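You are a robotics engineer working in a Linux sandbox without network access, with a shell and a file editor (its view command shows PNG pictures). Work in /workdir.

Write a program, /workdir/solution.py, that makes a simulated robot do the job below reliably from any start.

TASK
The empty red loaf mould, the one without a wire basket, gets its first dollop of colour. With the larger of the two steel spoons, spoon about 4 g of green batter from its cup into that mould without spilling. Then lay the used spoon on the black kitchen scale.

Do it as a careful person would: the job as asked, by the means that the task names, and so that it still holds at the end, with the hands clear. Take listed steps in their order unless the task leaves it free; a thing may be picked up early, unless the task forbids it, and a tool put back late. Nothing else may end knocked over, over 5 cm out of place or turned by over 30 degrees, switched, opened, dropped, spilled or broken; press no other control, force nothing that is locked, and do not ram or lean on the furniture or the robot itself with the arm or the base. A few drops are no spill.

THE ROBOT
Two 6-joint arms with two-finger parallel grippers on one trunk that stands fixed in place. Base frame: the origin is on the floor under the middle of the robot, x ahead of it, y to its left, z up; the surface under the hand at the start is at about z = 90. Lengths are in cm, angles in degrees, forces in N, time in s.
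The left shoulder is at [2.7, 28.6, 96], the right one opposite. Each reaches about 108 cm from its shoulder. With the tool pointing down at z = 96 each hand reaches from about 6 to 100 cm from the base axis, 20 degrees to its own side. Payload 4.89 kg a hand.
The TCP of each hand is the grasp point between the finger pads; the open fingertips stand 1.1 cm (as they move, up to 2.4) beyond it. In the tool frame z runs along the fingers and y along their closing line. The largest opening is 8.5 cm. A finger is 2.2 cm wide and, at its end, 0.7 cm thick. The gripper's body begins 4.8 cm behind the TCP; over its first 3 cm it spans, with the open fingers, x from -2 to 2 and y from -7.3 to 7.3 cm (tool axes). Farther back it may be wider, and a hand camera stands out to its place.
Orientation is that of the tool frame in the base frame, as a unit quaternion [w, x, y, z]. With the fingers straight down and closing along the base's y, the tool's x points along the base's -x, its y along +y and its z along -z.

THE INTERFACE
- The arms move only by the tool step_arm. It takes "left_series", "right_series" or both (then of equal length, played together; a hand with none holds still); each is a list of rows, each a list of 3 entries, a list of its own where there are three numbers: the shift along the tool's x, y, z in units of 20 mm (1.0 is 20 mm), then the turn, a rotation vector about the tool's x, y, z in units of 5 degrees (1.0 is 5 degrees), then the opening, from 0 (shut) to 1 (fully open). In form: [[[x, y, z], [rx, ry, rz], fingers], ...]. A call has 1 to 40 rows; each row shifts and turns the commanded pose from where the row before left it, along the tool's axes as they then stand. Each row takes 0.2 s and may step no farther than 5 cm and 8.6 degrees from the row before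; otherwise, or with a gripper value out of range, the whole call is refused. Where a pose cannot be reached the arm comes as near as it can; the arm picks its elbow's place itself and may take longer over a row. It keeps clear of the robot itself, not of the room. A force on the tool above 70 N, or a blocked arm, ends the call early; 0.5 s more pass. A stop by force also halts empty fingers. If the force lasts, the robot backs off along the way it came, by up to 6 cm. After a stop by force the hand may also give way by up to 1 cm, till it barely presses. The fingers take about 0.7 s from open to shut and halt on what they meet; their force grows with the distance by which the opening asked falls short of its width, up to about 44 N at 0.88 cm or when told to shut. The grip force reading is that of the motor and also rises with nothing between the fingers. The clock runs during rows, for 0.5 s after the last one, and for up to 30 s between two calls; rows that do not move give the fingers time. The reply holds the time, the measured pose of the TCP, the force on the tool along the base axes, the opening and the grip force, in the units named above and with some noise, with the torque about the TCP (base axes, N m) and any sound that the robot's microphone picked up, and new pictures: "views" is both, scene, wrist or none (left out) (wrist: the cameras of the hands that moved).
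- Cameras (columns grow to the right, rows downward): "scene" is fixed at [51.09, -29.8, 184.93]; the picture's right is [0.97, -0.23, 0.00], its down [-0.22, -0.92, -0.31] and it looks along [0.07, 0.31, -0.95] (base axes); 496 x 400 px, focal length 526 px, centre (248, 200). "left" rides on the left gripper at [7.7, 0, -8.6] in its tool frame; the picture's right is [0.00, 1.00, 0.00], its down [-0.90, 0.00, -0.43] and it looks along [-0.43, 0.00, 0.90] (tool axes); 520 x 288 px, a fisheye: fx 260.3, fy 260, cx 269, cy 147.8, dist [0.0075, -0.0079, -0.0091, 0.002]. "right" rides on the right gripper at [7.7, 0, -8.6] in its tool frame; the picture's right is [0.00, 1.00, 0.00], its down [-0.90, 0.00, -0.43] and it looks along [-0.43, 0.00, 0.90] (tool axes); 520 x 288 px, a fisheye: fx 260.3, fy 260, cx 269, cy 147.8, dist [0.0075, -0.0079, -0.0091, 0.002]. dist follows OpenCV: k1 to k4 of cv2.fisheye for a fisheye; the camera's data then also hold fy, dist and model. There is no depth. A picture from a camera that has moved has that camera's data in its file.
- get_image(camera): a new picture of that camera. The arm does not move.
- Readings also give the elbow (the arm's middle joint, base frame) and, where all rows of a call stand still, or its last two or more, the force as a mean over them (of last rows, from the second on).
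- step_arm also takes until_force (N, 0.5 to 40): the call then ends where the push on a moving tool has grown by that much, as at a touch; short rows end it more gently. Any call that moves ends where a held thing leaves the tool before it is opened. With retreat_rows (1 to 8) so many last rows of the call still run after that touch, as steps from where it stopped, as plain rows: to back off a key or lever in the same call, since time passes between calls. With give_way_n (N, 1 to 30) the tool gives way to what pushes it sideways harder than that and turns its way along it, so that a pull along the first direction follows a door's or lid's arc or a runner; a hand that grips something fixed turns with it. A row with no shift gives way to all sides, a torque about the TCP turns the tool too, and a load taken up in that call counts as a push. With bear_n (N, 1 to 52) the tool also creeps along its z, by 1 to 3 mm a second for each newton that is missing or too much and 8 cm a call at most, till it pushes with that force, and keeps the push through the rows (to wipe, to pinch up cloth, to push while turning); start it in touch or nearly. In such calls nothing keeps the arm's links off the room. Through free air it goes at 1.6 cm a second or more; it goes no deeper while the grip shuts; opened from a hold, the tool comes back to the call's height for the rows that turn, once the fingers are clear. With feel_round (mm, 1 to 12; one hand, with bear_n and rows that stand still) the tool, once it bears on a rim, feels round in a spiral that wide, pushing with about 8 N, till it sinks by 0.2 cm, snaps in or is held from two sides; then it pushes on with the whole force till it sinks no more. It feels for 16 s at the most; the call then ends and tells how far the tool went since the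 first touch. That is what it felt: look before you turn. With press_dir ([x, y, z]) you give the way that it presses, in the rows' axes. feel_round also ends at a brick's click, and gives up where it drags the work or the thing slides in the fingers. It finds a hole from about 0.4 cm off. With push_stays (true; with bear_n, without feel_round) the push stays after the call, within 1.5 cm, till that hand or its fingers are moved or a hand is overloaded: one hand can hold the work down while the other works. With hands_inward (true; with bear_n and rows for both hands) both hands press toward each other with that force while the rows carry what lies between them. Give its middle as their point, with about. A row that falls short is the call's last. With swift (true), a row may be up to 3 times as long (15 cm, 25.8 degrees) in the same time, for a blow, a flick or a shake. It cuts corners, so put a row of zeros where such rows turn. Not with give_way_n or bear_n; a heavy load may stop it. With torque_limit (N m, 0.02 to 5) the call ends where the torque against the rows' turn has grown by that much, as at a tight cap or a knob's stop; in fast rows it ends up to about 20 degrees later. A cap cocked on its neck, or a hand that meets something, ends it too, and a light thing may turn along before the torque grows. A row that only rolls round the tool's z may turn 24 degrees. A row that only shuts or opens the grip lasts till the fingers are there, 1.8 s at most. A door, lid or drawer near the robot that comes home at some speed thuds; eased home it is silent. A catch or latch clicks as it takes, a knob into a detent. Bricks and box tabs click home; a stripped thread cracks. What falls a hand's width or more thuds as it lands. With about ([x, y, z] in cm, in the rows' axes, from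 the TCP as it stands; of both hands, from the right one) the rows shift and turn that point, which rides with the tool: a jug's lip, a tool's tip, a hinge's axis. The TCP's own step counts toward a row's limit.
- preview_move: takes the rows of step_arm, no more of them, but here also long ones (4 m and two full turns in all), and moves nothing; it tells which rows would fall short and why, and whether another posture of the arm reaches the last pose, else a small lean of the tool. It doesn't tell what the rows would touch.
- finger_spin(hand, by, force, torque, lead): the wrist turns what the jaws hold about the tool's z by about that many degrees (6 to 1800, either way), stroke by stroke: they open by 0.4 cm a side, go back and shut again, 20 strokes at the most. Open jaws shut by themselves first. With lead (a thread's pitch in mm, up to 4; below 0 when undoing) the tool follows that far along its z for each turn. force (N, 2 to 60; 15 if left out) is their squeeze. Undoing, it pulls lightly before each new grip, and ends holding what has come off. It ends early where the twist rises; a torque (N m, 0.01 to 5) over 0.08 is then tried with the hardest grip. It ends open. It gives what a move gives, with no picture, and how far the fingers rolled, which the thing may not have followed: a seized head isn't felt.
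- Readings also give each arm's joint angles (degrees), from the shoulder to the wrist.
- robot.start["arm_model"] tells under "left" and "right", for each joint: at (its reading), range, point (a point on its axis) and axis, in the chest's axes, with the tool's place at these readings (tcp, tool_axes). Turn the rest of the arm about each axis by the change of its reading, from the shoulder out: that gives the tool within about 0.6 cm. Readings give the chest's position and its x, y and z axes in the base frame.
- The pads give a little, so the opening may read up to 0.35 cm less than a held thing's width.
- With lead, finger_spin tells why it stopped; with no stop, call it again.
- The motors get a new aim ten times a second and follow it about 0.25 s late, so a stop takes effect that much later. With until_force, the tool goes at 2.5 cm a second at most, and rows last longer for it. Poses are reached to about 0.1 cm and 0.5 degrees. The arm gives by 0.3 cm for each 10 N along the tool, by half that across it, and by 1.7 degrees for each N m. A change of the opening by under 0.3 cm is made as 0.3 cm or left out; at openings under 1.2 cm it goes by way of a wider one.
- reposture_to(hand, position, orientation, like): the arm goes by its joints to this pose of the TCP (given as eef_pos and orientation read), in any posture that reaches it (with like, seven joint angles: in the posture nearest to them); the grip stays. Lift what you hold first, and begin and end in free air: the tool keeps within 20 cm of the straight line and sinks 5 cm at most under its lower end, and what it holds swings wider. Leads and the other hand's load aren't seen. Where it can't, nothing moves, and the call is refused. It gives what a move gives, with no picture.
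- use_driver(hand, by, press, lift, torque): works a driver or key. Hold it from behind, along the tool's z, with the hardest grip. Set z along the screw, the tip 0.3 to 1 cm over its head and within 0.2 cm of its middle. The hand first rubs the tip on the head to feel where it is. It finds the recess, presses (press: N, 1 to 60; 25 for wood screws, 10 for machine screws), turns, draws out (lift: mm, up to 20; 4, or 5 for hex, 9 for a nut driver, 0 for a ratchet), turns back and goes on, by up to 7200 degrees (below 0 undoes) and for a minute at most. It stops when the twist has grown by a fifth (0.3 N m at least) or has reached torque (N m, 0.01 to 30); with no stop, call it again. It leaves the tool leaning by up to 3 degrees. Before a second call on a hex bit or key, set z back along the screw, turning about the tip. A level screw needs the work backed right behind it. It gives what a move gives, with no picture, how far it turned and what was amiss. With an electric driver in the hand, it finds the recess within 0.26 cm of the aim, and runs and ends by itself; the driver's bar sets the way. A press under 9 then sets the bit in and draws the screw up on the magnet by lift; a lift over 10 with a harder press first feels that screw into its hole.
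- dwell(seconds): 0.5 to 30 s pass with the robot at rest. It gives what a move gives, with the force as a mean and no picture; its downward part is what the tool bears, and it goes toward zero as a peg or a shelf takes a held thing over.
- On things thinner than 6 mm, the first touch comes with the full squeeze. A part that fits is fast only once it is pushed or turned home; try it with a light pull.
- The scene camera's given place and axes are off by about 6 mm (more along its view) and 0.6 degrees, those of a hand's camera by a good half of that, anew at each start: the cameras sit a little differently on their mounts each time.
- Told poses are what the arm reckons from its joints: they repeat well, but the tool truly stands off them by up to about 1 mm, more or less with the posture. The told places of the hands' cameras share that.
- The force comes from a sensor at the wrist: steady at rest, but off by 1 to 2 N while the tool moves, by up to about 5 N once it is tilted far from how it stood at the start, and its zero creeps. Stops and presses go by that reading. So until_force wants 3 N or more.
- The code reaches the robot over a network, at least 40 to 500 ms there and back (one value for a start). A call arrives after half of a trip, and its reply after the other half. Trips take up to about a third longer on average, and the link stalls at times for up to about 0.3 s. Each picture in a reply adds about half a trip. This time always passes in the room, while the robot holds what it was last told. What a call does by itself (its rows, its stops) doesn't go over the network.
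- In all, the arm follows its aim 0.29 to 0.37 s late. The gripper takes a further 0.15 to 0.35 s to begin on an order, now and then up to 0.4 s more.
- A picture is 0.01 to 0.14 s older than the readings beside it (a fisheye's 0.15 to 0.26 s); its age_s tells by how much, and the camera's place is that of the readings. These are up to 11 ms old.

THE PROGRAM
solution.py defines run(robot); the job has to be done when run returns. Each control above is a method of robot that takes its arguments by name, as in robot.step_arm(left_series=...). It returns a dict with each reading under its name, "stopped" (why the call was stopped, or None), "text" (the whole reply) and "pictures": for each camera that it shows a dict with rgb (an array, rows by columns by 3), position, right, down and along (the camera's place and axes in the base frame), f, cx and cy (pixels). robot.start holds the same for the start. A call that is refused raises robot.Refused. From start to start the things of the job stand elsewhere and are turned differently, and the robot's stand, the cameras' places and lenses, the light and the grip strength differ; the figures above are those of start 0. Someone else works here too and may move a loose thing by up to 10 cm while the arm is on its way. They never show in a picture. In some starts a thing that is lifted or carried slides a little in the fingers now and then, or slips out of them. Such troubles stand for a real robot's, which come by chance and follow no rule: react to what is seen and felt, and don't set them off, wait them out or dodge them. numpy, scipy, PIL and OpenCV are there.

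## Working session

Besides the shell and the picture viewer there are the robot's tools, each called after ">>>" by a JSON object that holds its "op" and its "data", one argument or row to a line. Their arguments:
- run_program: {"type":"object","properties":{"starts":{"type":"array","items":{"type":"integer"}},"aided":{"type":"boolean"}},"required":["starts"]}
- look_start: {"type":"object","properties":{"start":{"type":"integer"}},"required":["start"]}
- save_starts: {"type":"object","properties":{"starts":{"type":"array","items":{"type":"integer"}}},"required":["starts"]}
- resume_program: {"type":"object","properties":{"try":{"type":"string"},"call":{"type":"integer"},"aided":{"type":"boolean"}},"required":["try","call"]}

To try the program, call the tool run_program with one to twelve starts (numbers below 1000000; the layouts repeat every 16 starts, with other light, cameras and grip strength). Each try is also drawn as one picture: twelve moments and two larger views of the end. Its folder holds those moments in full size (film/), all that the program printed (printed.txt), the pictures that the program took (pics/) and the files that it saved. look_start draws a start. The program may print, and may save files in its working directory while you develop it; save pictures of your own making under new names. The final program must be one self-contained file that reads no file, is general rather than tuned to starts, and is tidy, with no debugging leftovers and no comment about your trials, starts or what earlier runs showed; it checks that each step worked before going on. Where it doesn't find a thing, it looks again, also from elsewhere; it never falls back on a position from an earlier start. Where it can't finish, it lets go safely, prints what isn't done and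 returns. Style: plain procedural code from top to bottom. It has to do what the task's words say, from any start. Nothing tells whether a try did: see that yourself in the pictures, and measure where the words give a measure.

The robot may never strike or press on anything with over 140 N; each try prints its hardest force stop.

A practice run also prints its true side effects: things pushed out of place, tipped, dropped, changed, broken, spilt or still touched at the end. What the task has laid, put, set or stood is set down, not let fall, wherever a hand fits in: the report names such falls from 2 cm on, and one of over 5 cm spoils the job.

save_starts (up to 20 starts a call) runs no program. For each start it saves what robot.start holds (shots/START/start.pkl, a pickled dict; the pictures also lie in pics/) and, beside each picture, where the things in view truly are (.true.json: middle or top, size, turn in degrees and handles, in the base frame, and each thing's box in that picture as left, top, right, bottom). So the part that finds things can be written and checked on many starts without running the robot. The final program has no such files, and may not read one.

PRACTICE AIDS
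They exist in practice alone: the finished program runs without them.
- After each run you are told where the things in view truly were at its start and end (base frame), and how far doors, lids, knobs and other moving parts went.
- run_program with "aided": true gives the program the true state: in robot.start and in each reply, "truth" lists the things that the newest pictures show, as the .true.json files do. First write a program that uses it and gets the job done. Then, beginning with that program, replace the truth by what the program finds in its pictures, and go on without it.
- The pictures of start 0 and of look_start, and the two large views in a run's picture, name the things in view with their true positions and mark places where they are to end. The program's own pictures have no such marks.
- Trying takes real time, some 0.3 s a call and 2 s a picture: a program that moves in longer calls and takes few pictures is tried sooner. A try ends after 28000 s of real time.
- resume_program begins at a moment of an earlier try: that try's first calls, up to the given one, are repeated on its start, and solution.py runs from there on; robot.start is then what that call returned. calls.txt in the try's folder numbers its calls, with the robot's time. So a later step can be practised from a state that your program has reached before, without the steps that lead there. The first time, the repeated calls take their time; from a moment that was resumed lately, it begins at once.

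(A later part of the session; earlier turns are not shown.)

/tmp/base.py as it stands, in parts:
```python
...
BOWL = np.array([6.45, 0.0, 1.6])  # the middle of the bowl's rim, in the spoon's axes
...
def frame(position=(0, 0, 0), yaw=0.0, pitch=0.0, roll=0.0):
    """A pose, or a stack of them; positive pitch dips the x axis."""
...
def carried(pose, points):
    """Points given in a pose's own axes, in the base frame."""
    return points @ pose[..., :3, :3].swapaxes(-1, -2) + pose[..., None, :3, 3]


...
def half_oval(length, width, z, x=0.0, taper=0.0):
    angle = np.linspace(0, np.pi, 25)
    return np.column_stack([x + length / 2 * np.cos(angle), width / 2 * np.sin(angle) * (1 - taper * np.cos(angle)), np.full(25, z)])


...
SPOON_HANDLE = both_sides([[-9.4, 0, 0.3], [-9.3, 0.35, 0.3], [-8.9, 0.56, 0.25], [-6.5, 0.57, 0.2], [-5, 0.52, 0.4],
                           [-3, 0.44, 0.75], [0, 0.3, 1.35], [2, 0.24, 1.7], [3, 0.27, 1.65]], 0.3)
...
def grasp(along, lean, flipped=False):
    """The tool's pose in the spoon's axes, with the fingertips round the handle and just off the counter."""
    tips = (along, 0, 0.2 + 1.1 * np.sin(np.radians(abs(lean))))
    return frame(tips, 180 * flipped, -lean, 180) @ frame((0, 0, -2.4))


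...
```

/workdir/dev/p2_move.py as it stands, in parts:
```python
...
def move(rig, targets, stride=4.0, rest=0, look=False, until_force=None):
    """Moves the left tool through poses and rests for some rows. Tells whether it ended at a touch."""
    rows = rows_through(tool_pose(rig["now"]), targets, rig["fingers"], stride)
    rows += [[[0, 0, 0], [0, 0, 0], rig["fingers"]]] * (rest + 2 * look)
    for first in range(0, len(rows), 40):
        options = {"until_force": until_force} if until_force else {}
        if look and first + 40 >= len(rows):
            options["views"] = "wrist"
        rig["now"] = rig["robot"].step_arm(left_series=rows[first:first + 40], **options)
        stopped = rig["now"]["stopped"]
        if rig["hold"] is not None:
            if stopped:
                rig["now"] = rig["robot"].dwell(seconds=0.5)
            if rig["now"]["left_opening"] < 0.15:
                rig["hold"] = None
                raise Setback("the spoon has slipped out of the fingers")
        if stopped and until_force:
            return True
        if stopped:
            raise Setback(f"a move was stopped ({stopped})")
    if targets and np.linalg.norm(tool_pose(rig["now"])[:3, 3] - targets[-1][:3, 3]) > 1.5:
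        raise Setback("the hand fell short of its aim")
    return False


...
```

>>> {"op": "run_program", "data": {
  "starts": [5,24,29,32,33,39],
  "aided": true
}}

```text
start 5: the program ran to its end; ended at 665 s after 208 calls; force stops 0; side effects: dessert spoon was dropped, not set down; spoon was let fall 10 cm into its place; picture: runs/016_start5/film.png
truly, at the start (base frame, cm): spoon middle [63.6, 46.0, 90.9], turned 42.0 degrees; cup of green batter middle [63.3, 18.0, 95.0], turned -171.0 degrees; empty loaf mould middle [85.0, 5.0, 94.7], turned -90.0 degrees; kitchen scale pan top [76.8, -27.0, 91.8], turned -90.0 degrees; kitchen scale tare button middle [66.4, -32.5, 91.9], slid to -0.0 (shut 0.0, open 0.2); kitchen scale middle [75.0, -27.0, 90.9], turned -90.0 degrees
truly, at the end (base frame, cm): spoon middle [63.0, 51.3, 90.8], turned 4.0 degrees; cup of green batter middle [63.3, 18.0, 95.0], turned -171.0 degrees; empty loaf mould middle [85.0, 5.0, 94.7], turned -90.0 degrees; kitchen scale pan top [76.8, -27.0, 91.8], turned -90.0 degrees; stick blender middle [92.0, 76.0, 107.0], turned -90.0 degrees; pink spatula spoon middle [91.2, 30.8, 90.4], turned -47.0 degrees; mixing pitcher middle [100.4, 65.5, 97.8], turned -10.0 degrees; top left drawer unit drawer middle [82.1, 78.0, 76.5], slid to 0.0 (shut 0.0, open 47.5)
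truly, parts that move: kitchen scale tare button slides from 0 (shut) to 2 (open) mm: -0 at the start, -0 to -0 on the way, -0 at the end; top left drawer unit drawer slides from 0 (shut) to 475 (open) mm: 0 at the start, 0 to 0 on the way, 0 at the end; dial turns from 0 (shut) to 355 (open) degrees: 0 at the start, 0 to 0 on the way, 0 at the end; second left drawer unit drawer slides from 0 (shut) to 475 (open) mm: 0 at the start, 0 to 0 on the way, 0 at the end; emulsifying disc turns from 0 (shut) to 360 (open) degrees: 0 at the start, 0 to 0 on the way, 0 at the end

start 24: the program ran to its end; ended at 507 s after 182 calls; force stops 0; side effects: none; picture: runs/016_start24/film.png
truly, at the start (base frame, cm): spoon middle [94.1, 46.2, 90.9], turned 22.0 degrees; cup of green batter middle [65.6, 8.0, 95.0], turned 17.0 degrees; empty loaf mould middle [85.0, 5.0, 94.7], turned -90.0 degrees; kitchen scale pan top [76.8, -27.0, 91.8], turned -90.0 degrees; kitchen scale tare button middle [66.4, -32.5, 91.9], slid to -0.0 (shut 0.0, open 0.2); kitchen scale middle [75.0, -27.0, 90.9], turned -90.0 degrees
truly, at the end (base frame, cm): spoon middle [87.5, 43.9, 90.9], turned -16.0 degrees; cup of green batter middle [65.6, 8.0, 95.0], turned 17.0 degrees; empty loaf mould middle [85.0, 5.0, 94.7], turned -90.0 degrees; kitchen scale pan top [76.8, -27.0, 91.8], turned -90.0 degrees; pink spatula spoon middle [91.2, 30.8, 90.4], turned -47.0 degrees; mixing pitcher middle [100.4, 65.5, 97.8], turned -10.0 degrees; stick blender middle [92.0, 76.0, 107.0], turned -90.0 degrees; infrared thermometer middle [120.7, 41.7, 97.4], turned -15.0 degrees; cup of lye solution middle [118.0, 55.0, 96.0], turned -155.0 degrees; top left drawer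 unit drawer middle [82.1, 78.0, 76.5], slid to 0.0 (shut 0.0, open 47.5)
truly, parts that move: kitchen scale tare button slides from 0 (shut) to 2 (open) mm: -0 at the start, -0 to -0 on the way, -0 at the end; dial turns from 0 (shut) to 355 (open) degrees: 0 at the start, 0 to 0 on the way, 0 at the end; top left drawer unit drawer slides from 0 (shut) to 475 (open) mm: 0 at the start, 0 to 0 on the way, 0 at the end; castor oil pump slides from 0 (shut) to 22 (open) mm: -0 at the start, -0 to -0 on the way, -0 at the end

start 29: the program ran to its end; ended at 738 s after 248 calls; force stops 0; side effects: none; picture: runs/016_start29/film.png
truly, at the start (base frame, cm): spoon middle [72.0, 46.1, 90.9], turned -38.0 degrees; cup of green batter middle [66.1, 12.1, 95.0], turned -167.0 degrees; empty loaf mould middle [90.0, 10.0, 94.7], turned -90.0 degrees; kitchen scale pan top [81.8, -22.0, 91.8], turned -90.0 degrees; kitchen scale tare button middle [71.4, -27.5, 91.9], slid to -0.0 (shut 0.0, open 0.2); kitchen scale middle [80.0, -22.0, 90.9], turned -90.0 degrees
truly, at the end (base frame, cm): spoon middle [74.3, 59.0, 90.9], turned -13.0 degrees; cup of green batter middle [66.1, 12.1, 95.0], turned -167.0 degrees; empty loaf mould middle [90.0, 10.0, 94.7], turned -90.0 degrees; kitchen scale pan top [81.8, -22.0, 91.8], turned -90.0 degrees; stick blender middle [97.0, 81.0, 107.0], turned -90.0 degrees; mixing pitcher middle [105.4, 70.5, 97.8], turned -10.0 degrees; pink spatula spoon middle [96.2, 35.8, 90.4], turned -47.0 degrees; top left drawer unit drawer middle [87.1, 83.0, 76.5], slid to 0.0 (shut 0.0, open 47.5); dial middle [100.0, 93.0, 94.8], turned to 0.0 degrees (shut 0.0, open 355.0)
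truly, parts that move: kitchen scale tare button slides from 0 (shut) to 2 (open) mm: -0 at the start, -0 to -0 on the way, -0 at the end; top left drawer unit drawer slides from 0 (shut) to 475 (open) mm: 0 at the start, 0 to 0 on the way, 0 at the end; emulsifying disc turns from 0 (shut) to 360 (open) degrees: 0 at the start, 0 to 0 on the way, 0 at the end; dial turns from 0 (shut) to 355 (open) degrees: 0 at the start, 0 to 0 on the way, 0 at the end; second left drawer unit drawer slides from 0 (shut) to 475 (open) mm: 0 at the start, 0 to 0 on the way, 0 at the end

start 32: the program ran to its end; ended at 891 s after 312 calls; force stops 0; side effects: none; picture: runs/016_start32/film.png
truly, at the start (base frame, cm): spoon middle [58.9, 10.6, 90.9], turned 74.0 degrees; cup of green batter middle [60.5, -10.1, 95.0], turned 85.0 degrees; empty loaf mould middle [78.4, -0.5, 94.7], turned -98.0 degrees; kitchen scale pan top [71.8, -27.0, 91.8], turned -90.0 degrees; kitchen scale tare button middle [61.4, -32.5, 91.9], slid to -0.0 (shut 0.0, open 0.2); kitchen scale middle [70.0, -27.0, 90.9], turned -90.0 degrees
truly, at the end (base frame, cm): spoon middle [65.6, 56.9, 91.0], turned -51.0 degrees; cup of green batter middle [60.5, -10.1, 95.0], turned 85.0 degrees; empty loaf mould middle [78.4, -0.5, 94.7], turned -98.0 degrees; kitchen scale pan top [71.8, -27.0, 91.8], turned -90.0 degrees; stick blender middle [87.0, 76.0, 107.0], turned -90.0 degrees; mixing pitcher middle [95.4, 65.4, 97.8], turned -10.0 degrees; top left drawer unit drawer middle [77.1, 78.0, 76.5], slid to 0.0 (shut 0.0, open 47.5); pink spatula spoon middle [86.2, 30.8, 90.4], turned -47.0 degrees; dial middle [90.0, 88.0, 94.8], turned to 0.0 degrees (shut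 0.0, open 355.0); kitchen timer middle [90.0, 88.0, 91.7], turned -80.0 degrees
truly, parts that move: kitchen scale tare button slides from 0 (shut) to 2 (open) mm: -0 at the start, -0 to -0 on the way, -0 at the end; top left drawer unit drawer slides from 0 (shut) to 475 (open) mm: 0 at the start, 0 to 0 on the way, 0 at the end; emulsifying disc turns from 0 (shut) to 360 (open) degrees: 0 at the start, 0 to 0 on the way, 0 at the end; second left drawer unit drawer slides from 0 (shut) to 475 (open) mm: 0 at the start, 0 to 0 on the way, 0 at the end; dial turns from 0 (shut) to 355 (open) degrees: 0 at the start, 0 to 0 on the way, 0 at the end

start 33: the program ran to its end; ended at 532 s after 173 calls; force stops 0; side effects: none; picture: runs/016_start33/film.png
truly, at the start (base frame, cm): spoon middle [78.7, 62.1, 90.9], turned -85.0 degrees; cup of green batter middle [70.3, 10.9, 95.0], turned -167.0 degrees; empty loaf mould middle [83.8, 6.6, 94.7], turned 93.0 degrees; kitchen scale pan top [76.8, -22.0, 91.8], turned -90.0 degrees; kitchen scale tare button middle [66.4, -27.5, 91.9], slid to -0.0 (shut 0.0, open 0.2); kitchen scale middle [75.0, -22.0, 90.9], turned -90.0 degrees
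truly, at the end (base frame, cm): spoon middle [71.7, 66.9, 90.9], turned -41.0 degrees; cup of green batter middle [70.3, 10.9, 95.0], turned -167.0 degrees; empty loaf mould middle [83.8, 6.6, 94.7], turned 93.0 degrees; kitchen scale pan top [76.8, -22.0, 91.8], turned -90.0 degrees; stick blender middle [92.0, 81.0, 107.0], turned -90.0 degrees; key of the stick blender middle [89.5, 81.0, 120.8], slid to -0.0 (shut 0.0, open 0.3); mixing pitcher middle [100.4, 70.5, 97.8], turned -10.0 degrees; top left drawer unit drawer middle [82.1, 83.0, 76.5], slid to 0.0 (shut 0.0, open 47.5); dial middle [95.0, 93.0, 94.8], turned to 0.0 degrees (shut 0.0, open 355.0); kitchen timer middle [95.0, 93.0, 91.7], turned -80.0 degrees; pink spatula spoon middle [91.2, 35.8, 90.4], turned -47.0 degrees; lid middle [65.0, -90.5, 110.6], turned -110.0 degrees; rubber stamp middle [79.0, 109.5, 93.9], turned -90.0 degrees
truly, parts that move: kitchen scale tare button slides from 0 (shut) to 2 (open) mm: -0 at the start, -0 to -0 on the way, -0 at the end; key of the stick blender slides from 0 (shut) to 3 (open) mm: -0 at the start, -0 to -0 on the way, -0 at the end; top left drawer unit drawer slides from 0 (shut) to 475 (open) mm: 0 at the start, 0 to 0 on the way, 0 at the end; dial turns from 0 (shut) to 355 (open) degrees: 0 at the start, 0 to 0 on the way, 0 at the end; second left drawer unit drawer slides from 0 (shut) to 475 (open) mm: 0 at the start, 0 to 0 on the way, 0 at the end; hot plate stir dial turns from 0 (shut) to 180 (open) degrees: 0 at the start, 0 to 0 on the way, 0 at the end

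start 39: the program ran to its end; ended at 620 s after 213 calls; force stops 0; side effects: dessert spoon was dropped, not set down; spoon was let fall 9 cm into its place; picture: runs/016_start39/film.png
truly, at the start (base frame, cm): spoon middle [90.7, 48.2, 90.9], turned 31.0 degrees; cup of green batter middle [69.3, -9.2, 95.0], turned 135.0 degrees; empty loaf mould middle [85.0, 5.0, 94.7], turned -90.0 degrees; kitchen scale pan top [76.8, -27.0, 91.8], turned -90.0 degrees; kitchen scale tare button middle [66.4, -32.5, 91.9], slid to -0.0 (shut 0.0, open 0.2); kitchen scale middle [75.0, -27.0, 90.9], turned -90.0 degrees
truly, at the end (base frame, cm): spoon middle [80.9, 47.8, 90.9], turned -22.0 degrees; cup of green batter middle [69.3, -9.2, 95.0], turned 135.0 degrees; empty loaf mould middle [85.0, 5.0, 94.7], turned -90.0 degrees; kitchen scale pan top [76.8, -27.0, 91.8], turned -90.0 degrees; pink spatula spoon middle [91.2, 30.8, 90.4], turned -47.0 degrees; mixing pitcher middle [100.4, 65.4, 97.8], turned -10.0 degrees; stick blender middle [92.0, 76.0, 107.0], turned -90.0 degrees; top left drawer unit drawer middle [82.1, 78.0, 76.5], slid to 0.0 (shut 0.0, open 47.5); cup of lye solution middle [118.0, 55.0, 96.0], turned -155.0 degrees; infrared thermometer middle [120.7, 41.7, 97.4], turned -15.0 degrees; dial middle [95.0, 88.0, 94.8], turned to 0.0 degrees (shut 0.0, open 355.0); kitchen timer middle [95.0, 88.0, 91.7], turned -80.0 degrees
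truly, parts that move: kitchen scale tare button slides from 0 (shut) to 2 (open) mm: -0 at the start, -0 to -0 on the way, -0 at the end; dial turns from 0 (shut) to 355 (open) degrees: 0 at the start, 0 to 0 on the way, 0 at the end; top left drawer unit drawer slides from 0 (shut) to 475 (open) mm: 0 at the start, 0 to 0 on the way, 0 at the end; second left drawer unit drawer slides from 0 (shut) to 475 (open) mm: 0 at the start, 0 to 0 on the way, 0 at the end; hot plate stir dial turns from 0 (shut) to 180 (open) degrees: 0 at the start, 0 to 0 on the way, 0 at the end
```

```bash
cd /workdir; for s in 5 24 29 32 33 39; do echo "== $s"; grep -v "laid" runs/016_start$s/log.txt | sed 's/centre //; s/the spoon has slipped out of the fingers/SLIPOUT/; s/  */ /g; s/lies \[[^]]*\]/lies/' | cut -c1-90 | tr '\n' '|' | sed 's/GRIP/\nGRIP/g'; echo; done
```

```text
== 5

GRIP -2.6| lies tilt 0| SETBACK t 37.3 SLIPOUT z 95.6 open 0.0| lies tilt 17| turned| lies tilt 17| lifted t 114.9 [-0.41 0.05 0.01] tilt 18 open 0.96 36.7| SETBACK t 124.6 SLIPOUT z 106.7 open 0.0| lies tilt 177| lifted t 145.2 [ 0.72 -0.07 0.02] tilt 175 open 1.08 37.1| carried t 166.2 [ 0.77 -0.1 -0.01] tilt 175 open 1.08 36.8| carried t 183.3 [ 0.27 -0.06 -0.43] tilt 170 open 1.08 36.7|
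GRIP 1.9| lies tilt 177| lifted t 212.0 [ 0.05 -0.2 0.06] tilt 175 open 0.64 35.6| SETBACK t 226.6 SLIPOUT z 106.7 open 0.0| lies tilt 17| SETBACK t 247.7 SLIPOUT z 95.8 open 0.0| lies tilt 0| lifted t 269.4 [-0.28 -0.11 -0.07] tilt 1 open 0.64 36.3| SETBACK t 275.6 SLIPOUT z 106.8 open 0.0| lies tilt 0| lifted t 296.2 [-0.36 -0.09 0.01] tilt 1 open 0.64 35.9| carried t 317.2 [-0.21 -0.06 -0.23] tilt 3 open 0.64 36.1| carried t 334.3 [-0.29 -0.11 -0.32] tilt 5 open 0.6 36.1|
GRIP 0.3| lies tilt 0| lifted t 365.4 [ 0.3 -0. -0.02] tilt 5 open 0.81 36.7| SETBACK t 370.8 SLIPOUT z 106.2 open 0.0| lies tilt 5| lifted t 393.8 [-0.42 0.01 0.03] tilt 12 open 0.75 36.3| carried t 414.8 [-0.37 0. -0.04] tilt 12 open 0.75 36.9| carried t 431.8 [-0.42 0.05 0.02] tilt 14 open 0.75 37.0|
GRIP -2.6| lies tilt 17| lifted t 460.2 [-0.19 -0.01 -0.06] tilt 17 open 1.0 36.8| carried t 481.2 [-0.26 0.06 -0.03] tilt 20 open 0.96 37.0| carried t 498.2 [-0.25 0.11 -0.11] tilt 21 open 0.96 37.2|
GRIP 1.9| lies tilt 14| lifted t 526.9 [-0.36 -0.12 -0.05] tilt 1 open 0.64 35.6| carried t 547.9 [-0.26 -0.05 -0.25] tilt 5 open 0.64 36.0| carried t 564.9 [-0.29 -0. -0.2 ] tilt 5 open 0.64 35.6|
GRIP 0.3| lies tilt 2| SETBACK t 593.8 SLIPOUT z 95.8 open 0.0| lies tilt 7| lifted t 615.8 [-0.4 0.09 -0.1 ] tilt 17 open 0.75 36.6| carried t 636.8 [-0.46 0.35 0.09] tilt 90 open 0.23 31.5| carried t 653.8 [-0.47 0.36 0.09] tilt 90 open 0.23 31.7|
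== 24

GRIP 1.9| lies tilt 0| SETBACK t 18.5 the spoon is no longer where it was seen z 96.3 open 2.97| lies tilt 17| turned| lies tilt 0| lifted t 87.3 [0.19 0.04 0.11] tilt 5 open 0.67 33.0| SETBACK t 90.7 SLIPOUT z 102.2 open 0.0| lies tilt 0| lifted t 109.1 [0.26 0.04 0.14] tilt 6 open 0.67 33.0| SETBACK t 112.3 SLIPOUT z 100.9 open 0.0| lies tilt 0| lifted t 132.4 [ 0.21 -0.01 0.08] tilt 5 open 0.67 32.6| SETBACK t 135.2 SLIPOUT z 99.8 open 0.0|
GRIP 0.3| lies tilt 4| SETBACK t 154.2 SLIPOUT z 95.8 open 0.0| lies tilt 0| lifted t 173.1 [ 0.08 -0.06 0.09] tilt 3 open 0.81 33.2| carried t 193.2 [ 0.07 -0.01 0.08] tilt 3 open 0.81 33.6| carried t 209.6 [ 0.03 -0.01 0.07] tilt 3 open 0.81 33.8|
GRIP -2.6| lies tilt 4| lifted t 236.1 [0.23 0.06 0.13] tilt 5 open 1.04 34.3| SETBACK t 238.9 SLIPOUT z 99.5 open 0.0| lies tilt 14| lifted t 257.1 [ 0.31 -0.08 0.12] tilt 14 open 1.04 33.9| carried t 277.2 [ 0.33 -0.11 -0.06] tilt 19 open 1.01 33.8| carried t 293.5 [ 0.25 -0.48 -0.16] tilt 88 open 0.28 28.5|
GRIP 1.9| lies tilt 17| lifted t 318.3 [0.21 0.1 0.07] tilt 16 open 0.67 33.2| carried t 338.3 [0.27 0.13 0.13] tilt 17 open 0.67 33.0| carried t 354.7 [0.25 0.1 0.13] tilt 16 open 0.67 32.9|
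GRIP 0.3| lies tilt 17| lifted t 379.5 [0.18 0.12 0.1 ] tilt 17 open 0.81 34.3| SETBACK t 382.1 SLIPOUT z 99.1 open 0.0| lies tilt 17| lifted t 400.3 [0.19 0.11 0.11] tilt 16 open 0.81 34.3| carried t 420.3 [0.14 0.18 0.11] tilt 21 open 0.76 33.4| carried t 436.7 [0.14 0.16 0.12] tilt 26 open 0.76 33.8|
GRIP -2.6| lies tilt 17| lifted t 461.2 [ 0.21 0.03 -0.01] tilt 18 open 1.01 34.2| carried t 481.2 [ 0.23 0.16 -0.03] tilt 21 open 1.01 33.5| carried t 497.6 [0.18 0.45 0. ] tilt 92 open 0.28 28.3|
== 29

GRIP 0.3| lies tilt 0| lifted t 23.4 [-0.09 0.01 0.01] tilt 6 open 0.76 40.2| carried t 43.8 [-0.19 0.02 -0.05] tilt 6 open 0.76 41.1| carried t 60.4 [-0.8 -0.02 -0.26] tilt 3 open 0.73 40.4|
GRIP -2.6| lies tilt 0| SETBACK t 86.3 SLIPOUT z 95.8 open 0.0| lies tilt 14| lifted t 106.0 [-0.07 -0.09 0.06] tilt 13 open 1.01 41.2| SETBACK t 109.1 SLIPOUT z 100.2 open 0.0| lies tilt 14| lifted t 128.4 [-0.25 -0.14 -0.07] tilt 14 open 1.01 41.1| carried t 148.9 [-0.26 -0.12 -0.08] tilt 18 open 0.95 40.5| carried t 165.5 [-0.33 -0.43 0.06] tilt 88 open 0.28 35.6|
GRIP 1.9| lies tilt 14| turned| lies tilt 14| lifted t 219.4 [-0.07 -0.02 0.07] tilt 4 open 0.64 39.9| SETBACK t 236.5 SLIPOUT z 106.6 open 0.0| lies tilt 0| SETBACK t 254.8 SLIPOUT z 95.8 open 0.0| lies tilt 4| lifted t 275.0 [-0.19 0.02 -0.08] tilt 10 open 0.64 39.5| carried t 295.4 [-0.14 0.03 -0.09] tilt 5 open 0.64 40.1| carried t 312.1 [-0.16 -0.07 -0.12] tilt 2 open 0.64 39.7|
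GRIP 0.3| lies tilt 0| lifted t 338.4 [-0.35 0.01 -0.03] tilt 7 open 0.76 41.2| carried t 358.9 [-0.32 -0.05 -0. ] tilt 3 open 0.76 40.8| SETBACK t 373.7 SLIPOUT z 106.7 open 0.0| lies tilt 0| lifted t 392.9 [-0.28 -0. 0.11] tilt 8 open 0.76 40.3| carried t 413.3 [-0.32 0.01 0.05] tilt 7 open 0.76 40.5| SETBACK t 429.3 SLIPOUT z 106.7 open 0.0| lies tilt 0| lifted t 448.9 [-0.37 -0.01 0.06] tilt 9 open 0.76 40.3| carried t 469.3 [-0.37 0.05 0. ] tilt 9 open 0.76 40.3| carried t 486.0 [-0.34 -0.04 0.08] tilt 10 open 0.76 40.0|
GRIP -2.6| lies tilt 0| lifted t 512.2 [-0.18 -0.04 0.09] tilt 4 open 1.01 41.1| carried t 532.6 [-0.25 -0.05 0.09] tilt 4 open 1.01 41.5| carried t 549.3 [-0.23 -0. 0.04] tilt 4 open 1.01 40.0|
GRIP 1.9| lies tilt 4| lifted t 576.0 [-0.24 0.03 -0. ] tilt 13 open 0.64 40.1| SETBACK t 588.5 SLIPOUT z 106.7 open 0.0| lies tilt 14| lifted t 608.0 [0.01 0.01 0.08] tilt 3 open 0.64 39.6| SETBACK t 611.0 SLIPOUT z 99.9 open 0.0| lies tilt 14| lifted t 632.4 [ 0.01 -0.01 0.01] tilt 3 open 0.64 39.9| SETBACK t 638.2 SLIPOUT z 106.8 open 0.0| lies tilt 4| lifted t 657.3 [-0.12 0.08 -0.02] tilt 15 open 0.64 40.2| SETBACK t 670.9 SLIPOUT z 106.8 open 0.0| lies tilt 0| lifted t 690.4 [-0.13 -0.01 -0.05] tilt 12 open 0.64 40.2| carried t 710.8 [-0.13 0.04 0.04] tilt 10 open 0.64 39.6| carried t 727.5 [-0.07 -0.02 0.03] tilt 8 open 0.64 39.8|
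== 32

GRIP 0.3| lies tilt 0| turned| lies tilt 4| lifted t 67.8 [-0.22 -0.03 -0. ] tilt 4 open 0.76 19.7| SETBACK t 82.5 SLIPOUT z 106.8 open 0.0| lies tilt 0| lifted t 103.0 [-0.08 -0.05 -0.01] tilt 3 open 0.79 19.8| SETBACK t 106.6 SLIPOUT z 100.5 open 0.0| lies tilt 0| lifted t 128.0 [-0.18 -0.05 0.01] tilt 6 open 0.76 19.9| SETBACK t 138.0 SLIPOUT z 106.8 open 0.0| lies tilt 14| lifted t 158.5 [-0.24 -0.07 0.04] tilt 14 open 0.76 20.0| SETBACK t 164.5 SLIPOUT z 106.8 open 0.0|
GRIP -2.6| lies tilt 17| lifted t 184.7 [-0.23 0.07 -0. ] tilt 17 open 1.01 19.6| carried t 205.6 [-0.21 0.17 -0.02] tilt 18 open 1.01 20.0| SETBACK t 211.3 SLIPOUT z 106.6 open 0.0| lies tilt 177| lifted t 231.6 [ 0.76 -0.02 0.06] tilt 177 open 1.08 19.6| carried t 252.6 [0.74 0.01 0.01] tilt 177 open 1.08 20.1| carried t 269.6 [ 0.72 -0.11 0.08] tilt 177 open 1.08 19.6|
GRIP 1.9| lies tilt 177| lifted t 298.1 [ 0.44 -0.02 0.04] tilt 178 open 0.65 19.8| carried t 319.1 [ 0.28 -0.01 0.11] tilt 175 open 0.65 19.3| carried t 336.1 [0.24 0. 0.09] tilt 175 open 0.65 19.2| SETBACK t 339.4 SLIPOUT z 95.8 open 0.0| lies tilt 177| lifted t 361.0 [ 0.47 -0.01 0.07] tilt 178 open 0.65 19.2| SETBACK t 365.1 SLIPOUT z 102.0 open 0.0| lies tilt 177| turned| lies tilt 177| SETBACK t 416.9 SLIPOUT z 95.8 open 0.0| lies tilt 177| lifted t 440.3 [0.51 0. 0.09] tilt 177 open 0.65 19.4| carried t 461.2 [ 0.56 -0.05 0.1 ] tilt 177 open 0.65 19.6| SETBACK t 470.9 SLIPOUT z 106.7 open 0.0|
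GRIP 0.3| lies tilt 177| lifted t 492.1 [ 0.59 -0.07 0.07] tilt 177 open 0.83 19.6| carried t 513.0 [ 0.62 -0.02 0.05] tilt 177 open 0.83 19.5| carried t 530.0 [0.42 0.03 0. ] tilt 174 open 0.79 19.6|
GRIP -2.6| lies tilt 177| lifted t 560.3 [ 0.84 -0.01 0.12] tilt 177 open 1.08 19.7| SETBACK t 567.8 SLIPOUT z 106.8 open 0.0| lies tilt 177| lifted t 589.5 [ 0.85 -0.09 0.06] tilt 178 open 1.08 19.8| SETBACK t 608.9 SLIPOUT z 106.8 open 0.0| lies tilt 177| lifted t 630.0 [ 0.77 -0.09 0.13] tilt 177 open 1.08 19.8| SETBACK t 635.8 SLIPOUT z 106.7 open 0.0| lies tilt 177| lifted t 656.0 [1.03 0.01 0.07] tilt 177 open 1.12 19.6| SETBACK t 661.0 SLIPOUT z 105.4 open 0.0| lies tilt 177| lifted t 681.6 [0.93 0.02 0.1 ] tilt 177 open 1.12 20.0| carried t 702.5 [0.93 0.01 0.14] tilt 177 open 1.12 19.9| SETBACK t 718.0 SLIPOUT z 106.8 open 0.0|
GRIP 1.9| lies tilt 177| turned| lies tilt 177| lifted t 769.8 [0.37 0.03 0.08] tilt 176 open 0.65 19.6| SETBACK t 773.0 SLIPOUT z 99.1 open 0.0| lies tilt 177| SETBACK t 794.5 SLIPOUT z 95.7 open 0.0| lies tilt 177| lifted t 816.5 [ 0.43 -0. 0.05] tilt 177 open 0.65 19.3| SETBACK t 820.3 SLIPOUT z 101.1 open 0.0| lies tilt 177| lifted t 841.4 [ 0.43 -0.05 0.06] tilt 178 open 0.65 19.7| carried t 862.4 [ 0.38 -0.03 0.05] tilt 177 open 0.65 19.2| carried t 879.4 [0.47 0. 0.06] tilt 178 open 0.65 19.5|
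== 33

GRIP -2.6| lies tilt 0| turned| lies tilt 0| lifted t 54.0 [-0.04 0.04 0.02] tilt 1 open 0.99 43.7| carried t 74.2 [-0.4 0.05 -0.28] tilt 6 open 0.97 43.8| carried t 90.7 [-1.05 0.02 -0.62] tilt 9 open 0.92 43.8|
GRIP 1.9| lies tilt 4| lifted t 116.8 [-0.13 0.05 0.09] tilt 2 open 0.64 43.6| carried t 137.1 [-0.11 0.02 -0.13] tilt 3 open 0.64 43.0| carried t 153.6 [-0.11 0.03 -0.16] tilt 3 open 0.64 42.9|
GRIP 0.3| lies tilt 0| lifted t 178.9 [-0.1 -0. -0.04] tilt 2 open 0.76 43.8| carried t 199.2 [-0.19 0. -0.01] tilt 2 open 0.76 43.4| carried t 215.7 [-0.09 0.03 0.01] tilt 2 open 0.76 43.3|
GRIP -2.6| lies tilt 0| SETBACK t 241.6 SLIPOUT z 95.8 open 0.0| lies tilt 4| lifted t 261.5 [ 0.06 -0.01 -0. ] tilt 2 open 0.99 43.7| carried t 281.7 [-0.9 -0.04 -0.52] tilt 8 open 0.92 43.9| carried t 298.2 [-1.31 0.01 -0.71] tilt 10 open 0.88 43.6|
GRIP 1.9| lies tilt 2| lifted t 325.0 [-0.14 0.01 0.03] tilt 3 open 0.64 42.1| SETBACK t 327.7 SLIPOUT z 99.1 open 0.0| lies tilt 14| lifted t 348.3 [-0.04 -0.06 -0.02] tilt 9 open 0.64 43.3| carried t 368.5 [-0.1 -0.11 0.03] tilt 6 open 0.64 42.9| carried t 385.0 [-0.06 -0.05 0.06] tilt 3 open 0.64 43.3|
GRIP 0.3| lies tilt 4| lifted t 412.4 [-0.17 0.09 0. ] tilt 4 open 0.76 43.2| carried t 432.5 [-0.13 0.04 -0.03] tilt 4 open 0.76 44.2| SETBACK t 443.8 SLIPOUT z 106.7 open 0.0| lies tilt 0| lifted t 462.2 [-0.13 -0.07 0.01] tilt 7 open 0.76 43.5| SETBACK t 465.4 SLIPOUT z 100.5 open 0.0| lies tilt 0| lifted t 484.9 [-0.18 -0.01 0.01] tilt 2 open 0.76 43.6| carried t 505.3 [-0.11 0.02 0.03] tilt 2 open 0.76 44.1| carried t 521.7 [-0.09 0.04 0.01] tilt 2 open 0.76 43.5|
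== 39

GRIP 1.9| lies tilt 0| turned| lies tilt 4| lifted t 71.6 [-0.19 0.06 0.01] tilt 5 open 0.65 36.1| SETBACK t 74.7 SLIPOUT z 100.1 open 0.0| lies tilt 14| SETBACK t 94.7 SLIPOUT z 95.8 open 0.0| lies tilt 0| SETBACK t 115.3 SLIPOUT z 95.8 open 0.0| lies tilt 0| lifted t 135.8 [-0.26 0.06 -0.05] tilt 7 open 0.65 36.3| carried t 156.3 [-0.23 0.07 -0.1 ] tilt 5 open 0.65 35.9| carried t 173.0 [-0.2 0.02 -0.05] tilt 4 open 0.65 36.0|
GRIP 0.3| lies tilt 2| lifted t 199.9 [0. 0.16 0.11] tilt 17 open 0.77 36.5| carried t 220.4 [0.02 0.14 0.05] tilt 18 open 0.77 37.1| carried t 237.1 [-0.06 0.19 0.12] tilt 29 open 0.72 36.2|
GRIP -2.6| lies tilt 14| SETBACK t 263.4 SLIPOUT z 95.8 open 0.0| lies tilt 2| lifted t 284.9 [-0.17 0.09 0.09] tilt 5 open 1.01 36.3| SETBACK t 293.9 SLIPOUT z 106.8 open 0.0| lies tilt 0| lifted t 314.4 [-0.01 0.05 0.02] tilt 0 open 1.01 36.9| SETBACK t 317.6 SLIPOUT z 100.4 open 0.0| lies tilt 2| lifted t 337.1 [-0.12 0.03 -0.03] tilt 7 open 1.01 37.1| carried t 357.6 [-0.86 -0.01 -0.62] tilt 10 open 0.91 36.6| carried t 374.2 [-0.91 0.07 -0.61] tilt 11 open 0.91 36.8|
GRIP 1.9| lies tilt 4| SETBACK t 401.1 SLIPOUT z 95.8 open 0.0| lies tilt 0| lifted t 421.4 [-0.12 0.08 0.03] tilt 8 open 0.65 36.0| SETBACK t 426.4 SLIPOUT z 106.1 open 0.0| lies tilt 0| lifted t 445.6 [-0.01 0. 0.05] tilt 6 open 0.65 36.0| carried t 466.1 [ 0. 0.07 -0.01] tilt 6 open 0.65 35.3| carried t 482.8 [-0. 0.05 -0.01] tilt 2 open 0.65 35.9|
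GRIP 0.3| lies tilt 0| lifted t 509.5 [-0.03 0.06 -0.01] tilt 4 open 0.77 36.8| carried t 530.0 [-1.36 -0.01 -0.42] tilt 7 open 0.65 35.7| carried t 546.7 [-1.69 -0.02 -0.59] tilt 11 open 0.6 35.7|
GRIP -2.6| lies tilt 0| lifted t 572.4 [0.1 0.05 0.02] tilt 4 open 1.01 36.8| carried t 592.9 [0.01 0.05 0.05] tilt 3 open 1.01 36.9| carried t 609.5 [0.11 0.08 0. ] tilt 4 open 1.01 36.9|
```

```bash
cd /workdir; cat dev/t_plan.py; cat > dev/t_dip.py <<'E'
exec(open('/tmp/base.py').read())
import sys
def pts(g,lean):
    G=grasp(g,lean)
    fin=np.array([[x,y,z] for x in np.linspace(-1.1,1.1,5) for z in np.linspace(2.4,-2,12) for w in [np.interp(-z,[-2.4,-1,3],[1.1,1.6,1.7])] for y in np.linspace(0,w,4)]+
      [[x,y,z] for x in (-2,0,1.6) for z,w in ((-1.9,3.1),(-3,3.6),(-4,4)) for y in np.linspace(0,w,5)])
    bowl=np.vstack([half_oval(5.9*s,3.8*s,1.6*(1-np.sqrt(1-s*s))*.9+.16*(s==1),x=6.47,taper=.14) for s in (1,.9,.7,.4)])
    h=SPOON_HANDLE[0]-[0,0,.15]
    return carried(G,fin),bowl,h
def gap(P,a,h,p):
    S=frame((a,0,h),0,p,0)@frame(-BOWL); out=[]
    for q in P:
        w=carried(S,q); r=np.hypot(w[:,0],w[:,1]); z=w[:,2]
        d=np.where(z<10+0.125*(4.25-r),3+.125*z-r,np.hypot(np.maximum(np.abs(r-4.3)-.06,0),z-10))
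        out.append(d.min())
    return min(out)
if __name__=='__main__':
  for g,lean in ((1.9,40),(1.9,33)):
    P=pts(g,lean); print(g,lean)
    for h in (5.6,6.2,6.8,7.4,8,8.6,9.2,10,11):
        row=[]
        for p in (25,30,35,40,45,50,55,60,65):
            A=np.arange(-1.5,2,.1); c=[gap(P,a,h,p) for a in A]; i=np.argmax(c); row.append('%5.2f@%4.1f'%(c[i],A[i]))
        print('%4.1f'%h,' '.join(row))
E
python3 dev/t_dip.py
```

```text
import sys, pickle, time
sys.path.insert(0,'dev'); from truths import truths; import geo
exec(open('/tmp/base.py').read().replace("    _, station, keys = best\n","    _, station, keys = best; global BEST; BEST=best\n"))
np.set_printoptions(precision=1, suppress=True, linewidth=200)
def hold(s,d):
    pivot=frame((GRIP_AT,0,.8)); return np.linalg.inv(SLANTED)@pivot@frame((-s,0,0),0,d,0)@np.linalg.inv(pivot)
for s in range(16):
    d=pickle.load(open(f'shots/{s}/start.pkl','rb')); T=truths(s)
    P=lambda n,a=0:np.array([*T[n]['centre'][:2],T[n]['yaw']+a])
    class R:
        def get_image(self,camera): return d
    rig=dict(robot=R(),now=d,arm=arm_model(d),hold=None,camera_shift=np.zeros(3),places={CUP['name']:P('cup of green batter'),MOULD['name']:P('empty loaf mould'),SCALE['name']:P('kitchen scale',90)})
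    sp=P('spoon'); t0=time.time()
    ways=list(islice(ways_to_grip(rig,sp),2))
    out=f"{s} {sp} "+" ".join("S" if w is SLANTED else f"{[i for i,x in enumerate(FROM_ABOVE) if w is x]}{g}" for w,g in ways)
    for h in ((0,0),(1.5,10),(3,20)):
        rig['hold']=hold(*h); out+=f"\n     {h}"
        for name,opt in (('dip',ways_at_cup(rig,DIP)),('pour',ways_to_pour(rig)),('lay',ways_to_lay(rig))):
            try:
                plan_stroke(rig,opt); r,st,k=BEST
                out+=f" | {name} {r:.1f} rise {st[2,3]-90:.1f} yaw {np.degrees(np.arctan2(st[1,0],st[0,0])):.0f}"+(f" pitch {k[-1,3]:.0f}" if name=='lay' else f" dy {st[1,3]-rig['places'][MOULD['name']][1]:.0f}" if name=='pour' else '')
            except Unfinished: out+=f" | {name} FAIL"
    print(out,f'{time.time()-t0:.1f}s')
1.9 40
 5.6 -5.19@ 1.7 -2.90@ 1.9 -1.13@ 1.9 -0.33@ 1.5  0.19@ 1.1  0.41@ 1.1  0.69@ 1.0  0.99@ 0.9  1.28@ 0.8
 6.2 -3.61@ 1.8 -1.57@ 1.8 -0.41@ 1.5  0.06@ 1.2  0.26@ 1.1  0.48@ 1.1  0.77@ 1.0  1.05@ 0.9  1.37@ 0.8
 6.8 -2.03@ 1.9 -0.60@ 1.6 -0.10@ 1.3  0.14@ 1.2  0.34@ 1.1  0.56@ 1.1  0.84@ 1.0  1.22@ 0.8  1.56@ 0.7
 7.4 -0.56@ 1.6 -0.22@ 1.3 -0.02@ 1.3  0.21@ 1.2  0.44@ 1.1  0.77@ 0.9  1.15@ 0.7  1.52@ 0.5  1.91@ 0.4
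 8.0 -0.28@ 1.4 -0.09@ 1.3  0.15@-1.0  0.41@ 0.0  0.83@ 0.8  1.23@ 0.5  1.61@ 0.3  1.98@ 0.2  2.09@ 0.1
 8.6 -0.12@ 1.3  0.41@-0.8  0.69@-0.5  1.00@ 0.0  1.38@ 0.3  1.75@ 0.1  2.04@ 0.0  2.15@ 0.1  2.16@ 0.1
 9.2  0.67@-0.7  0.97@-0.5  1.25@-0.4  1.60@ 0.0  1.79@-0.1  1.96@ 0.0  2.09@ 0.0  2.22@ 0.1  2.24@ 0.1
10.0  1.32@-0.2  1.59@-0.1  1.70@-0.1  1.84@-0.1  1.95@-0.1  2.06@ 0.0  2.21@ 0.0  2.30@ 0.1  2.34@ 0.1
11.0  1.77@-0.3  1.86@-0.3  1.99@-0.3  2.10@-0.3  2.21@-0.2  2.32@-0.2  2.42@-0.1  2.45@ 0.0  2.47@ 0.0
1.9 33
 5.6 -5.19@ 1.7 -2.90@ 1.9 -1.13@ 1.9 -0.33@ 1.5  0.14@ 1.1  0.41@ 1.1  0.69@ 1.0  0.96@ 0.9  1.25@ 0.8
 6.2 -3.61@ 1.8 -1.57@ 1.8 -0.41@ 1.5  0.04@ 1.2  0.22@ 1.1  0.48@ 1.1  0.77@ 1.0  1.03@ 0.9  1.37@ 0.8
 6.8 -2.03@ 1.9 -0.60@ 1.6 -0.10@ 1.3  0.11@ 1.2  0.29@ 1.1  0.56@ 1.1  0.84@ 1.0  1.23@ 0.8  1.58@ 0.6
 7.4 -0.56@ 1.6 -0.19@ 1.3 -0.02@ 1.3  0.19@ 1.2  0.43@ 1.1  0.79@ 0.9  1.19@ 0.7  1.57@ 0.5  1.91@ 0.3
 8.0 -0.25@ 1.4 -0.10@ 1.3  0.13@ 0.8  0.45@ 0.7  0.88@ 0.7  1.24@ 0.5  1.59@ 0.4  1.96@ 0.2  2.09@ 0.1
 8.6 -0.17@ 1.4  0.25@-1.2  0.59@ 0.8  0.98@ 0.5  1.37@ 0.3  1.69@ 0.1  2.03@ 0.0  2.15@ 0.1  2.16@ 0.1
 9.2  0.55@-0.9  0.82@-0.7  1.17@ 0.3  1.52@ 0.1  1.79@-0.1  1.96@ 0.0  2.09@ 0.0  2.22@ 0.1  2.24@ 0.1
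10.0  1.26@-0.3  1.58@-0.1  1.70@-0.1  1.84@-0.1  1.95@-0.1  2.06@ 0.0  2.21@ 0.0  2.30@ 0.1  2.34@ 0.1
11.0  1.77@-0.3  1.86@-0.3  1.99@-0.3  2.10@-0.3  2.21@-0.2  2.32@-0.2  2.42@-0.1  2.45@ 0.0  2.47@ 0.0
```

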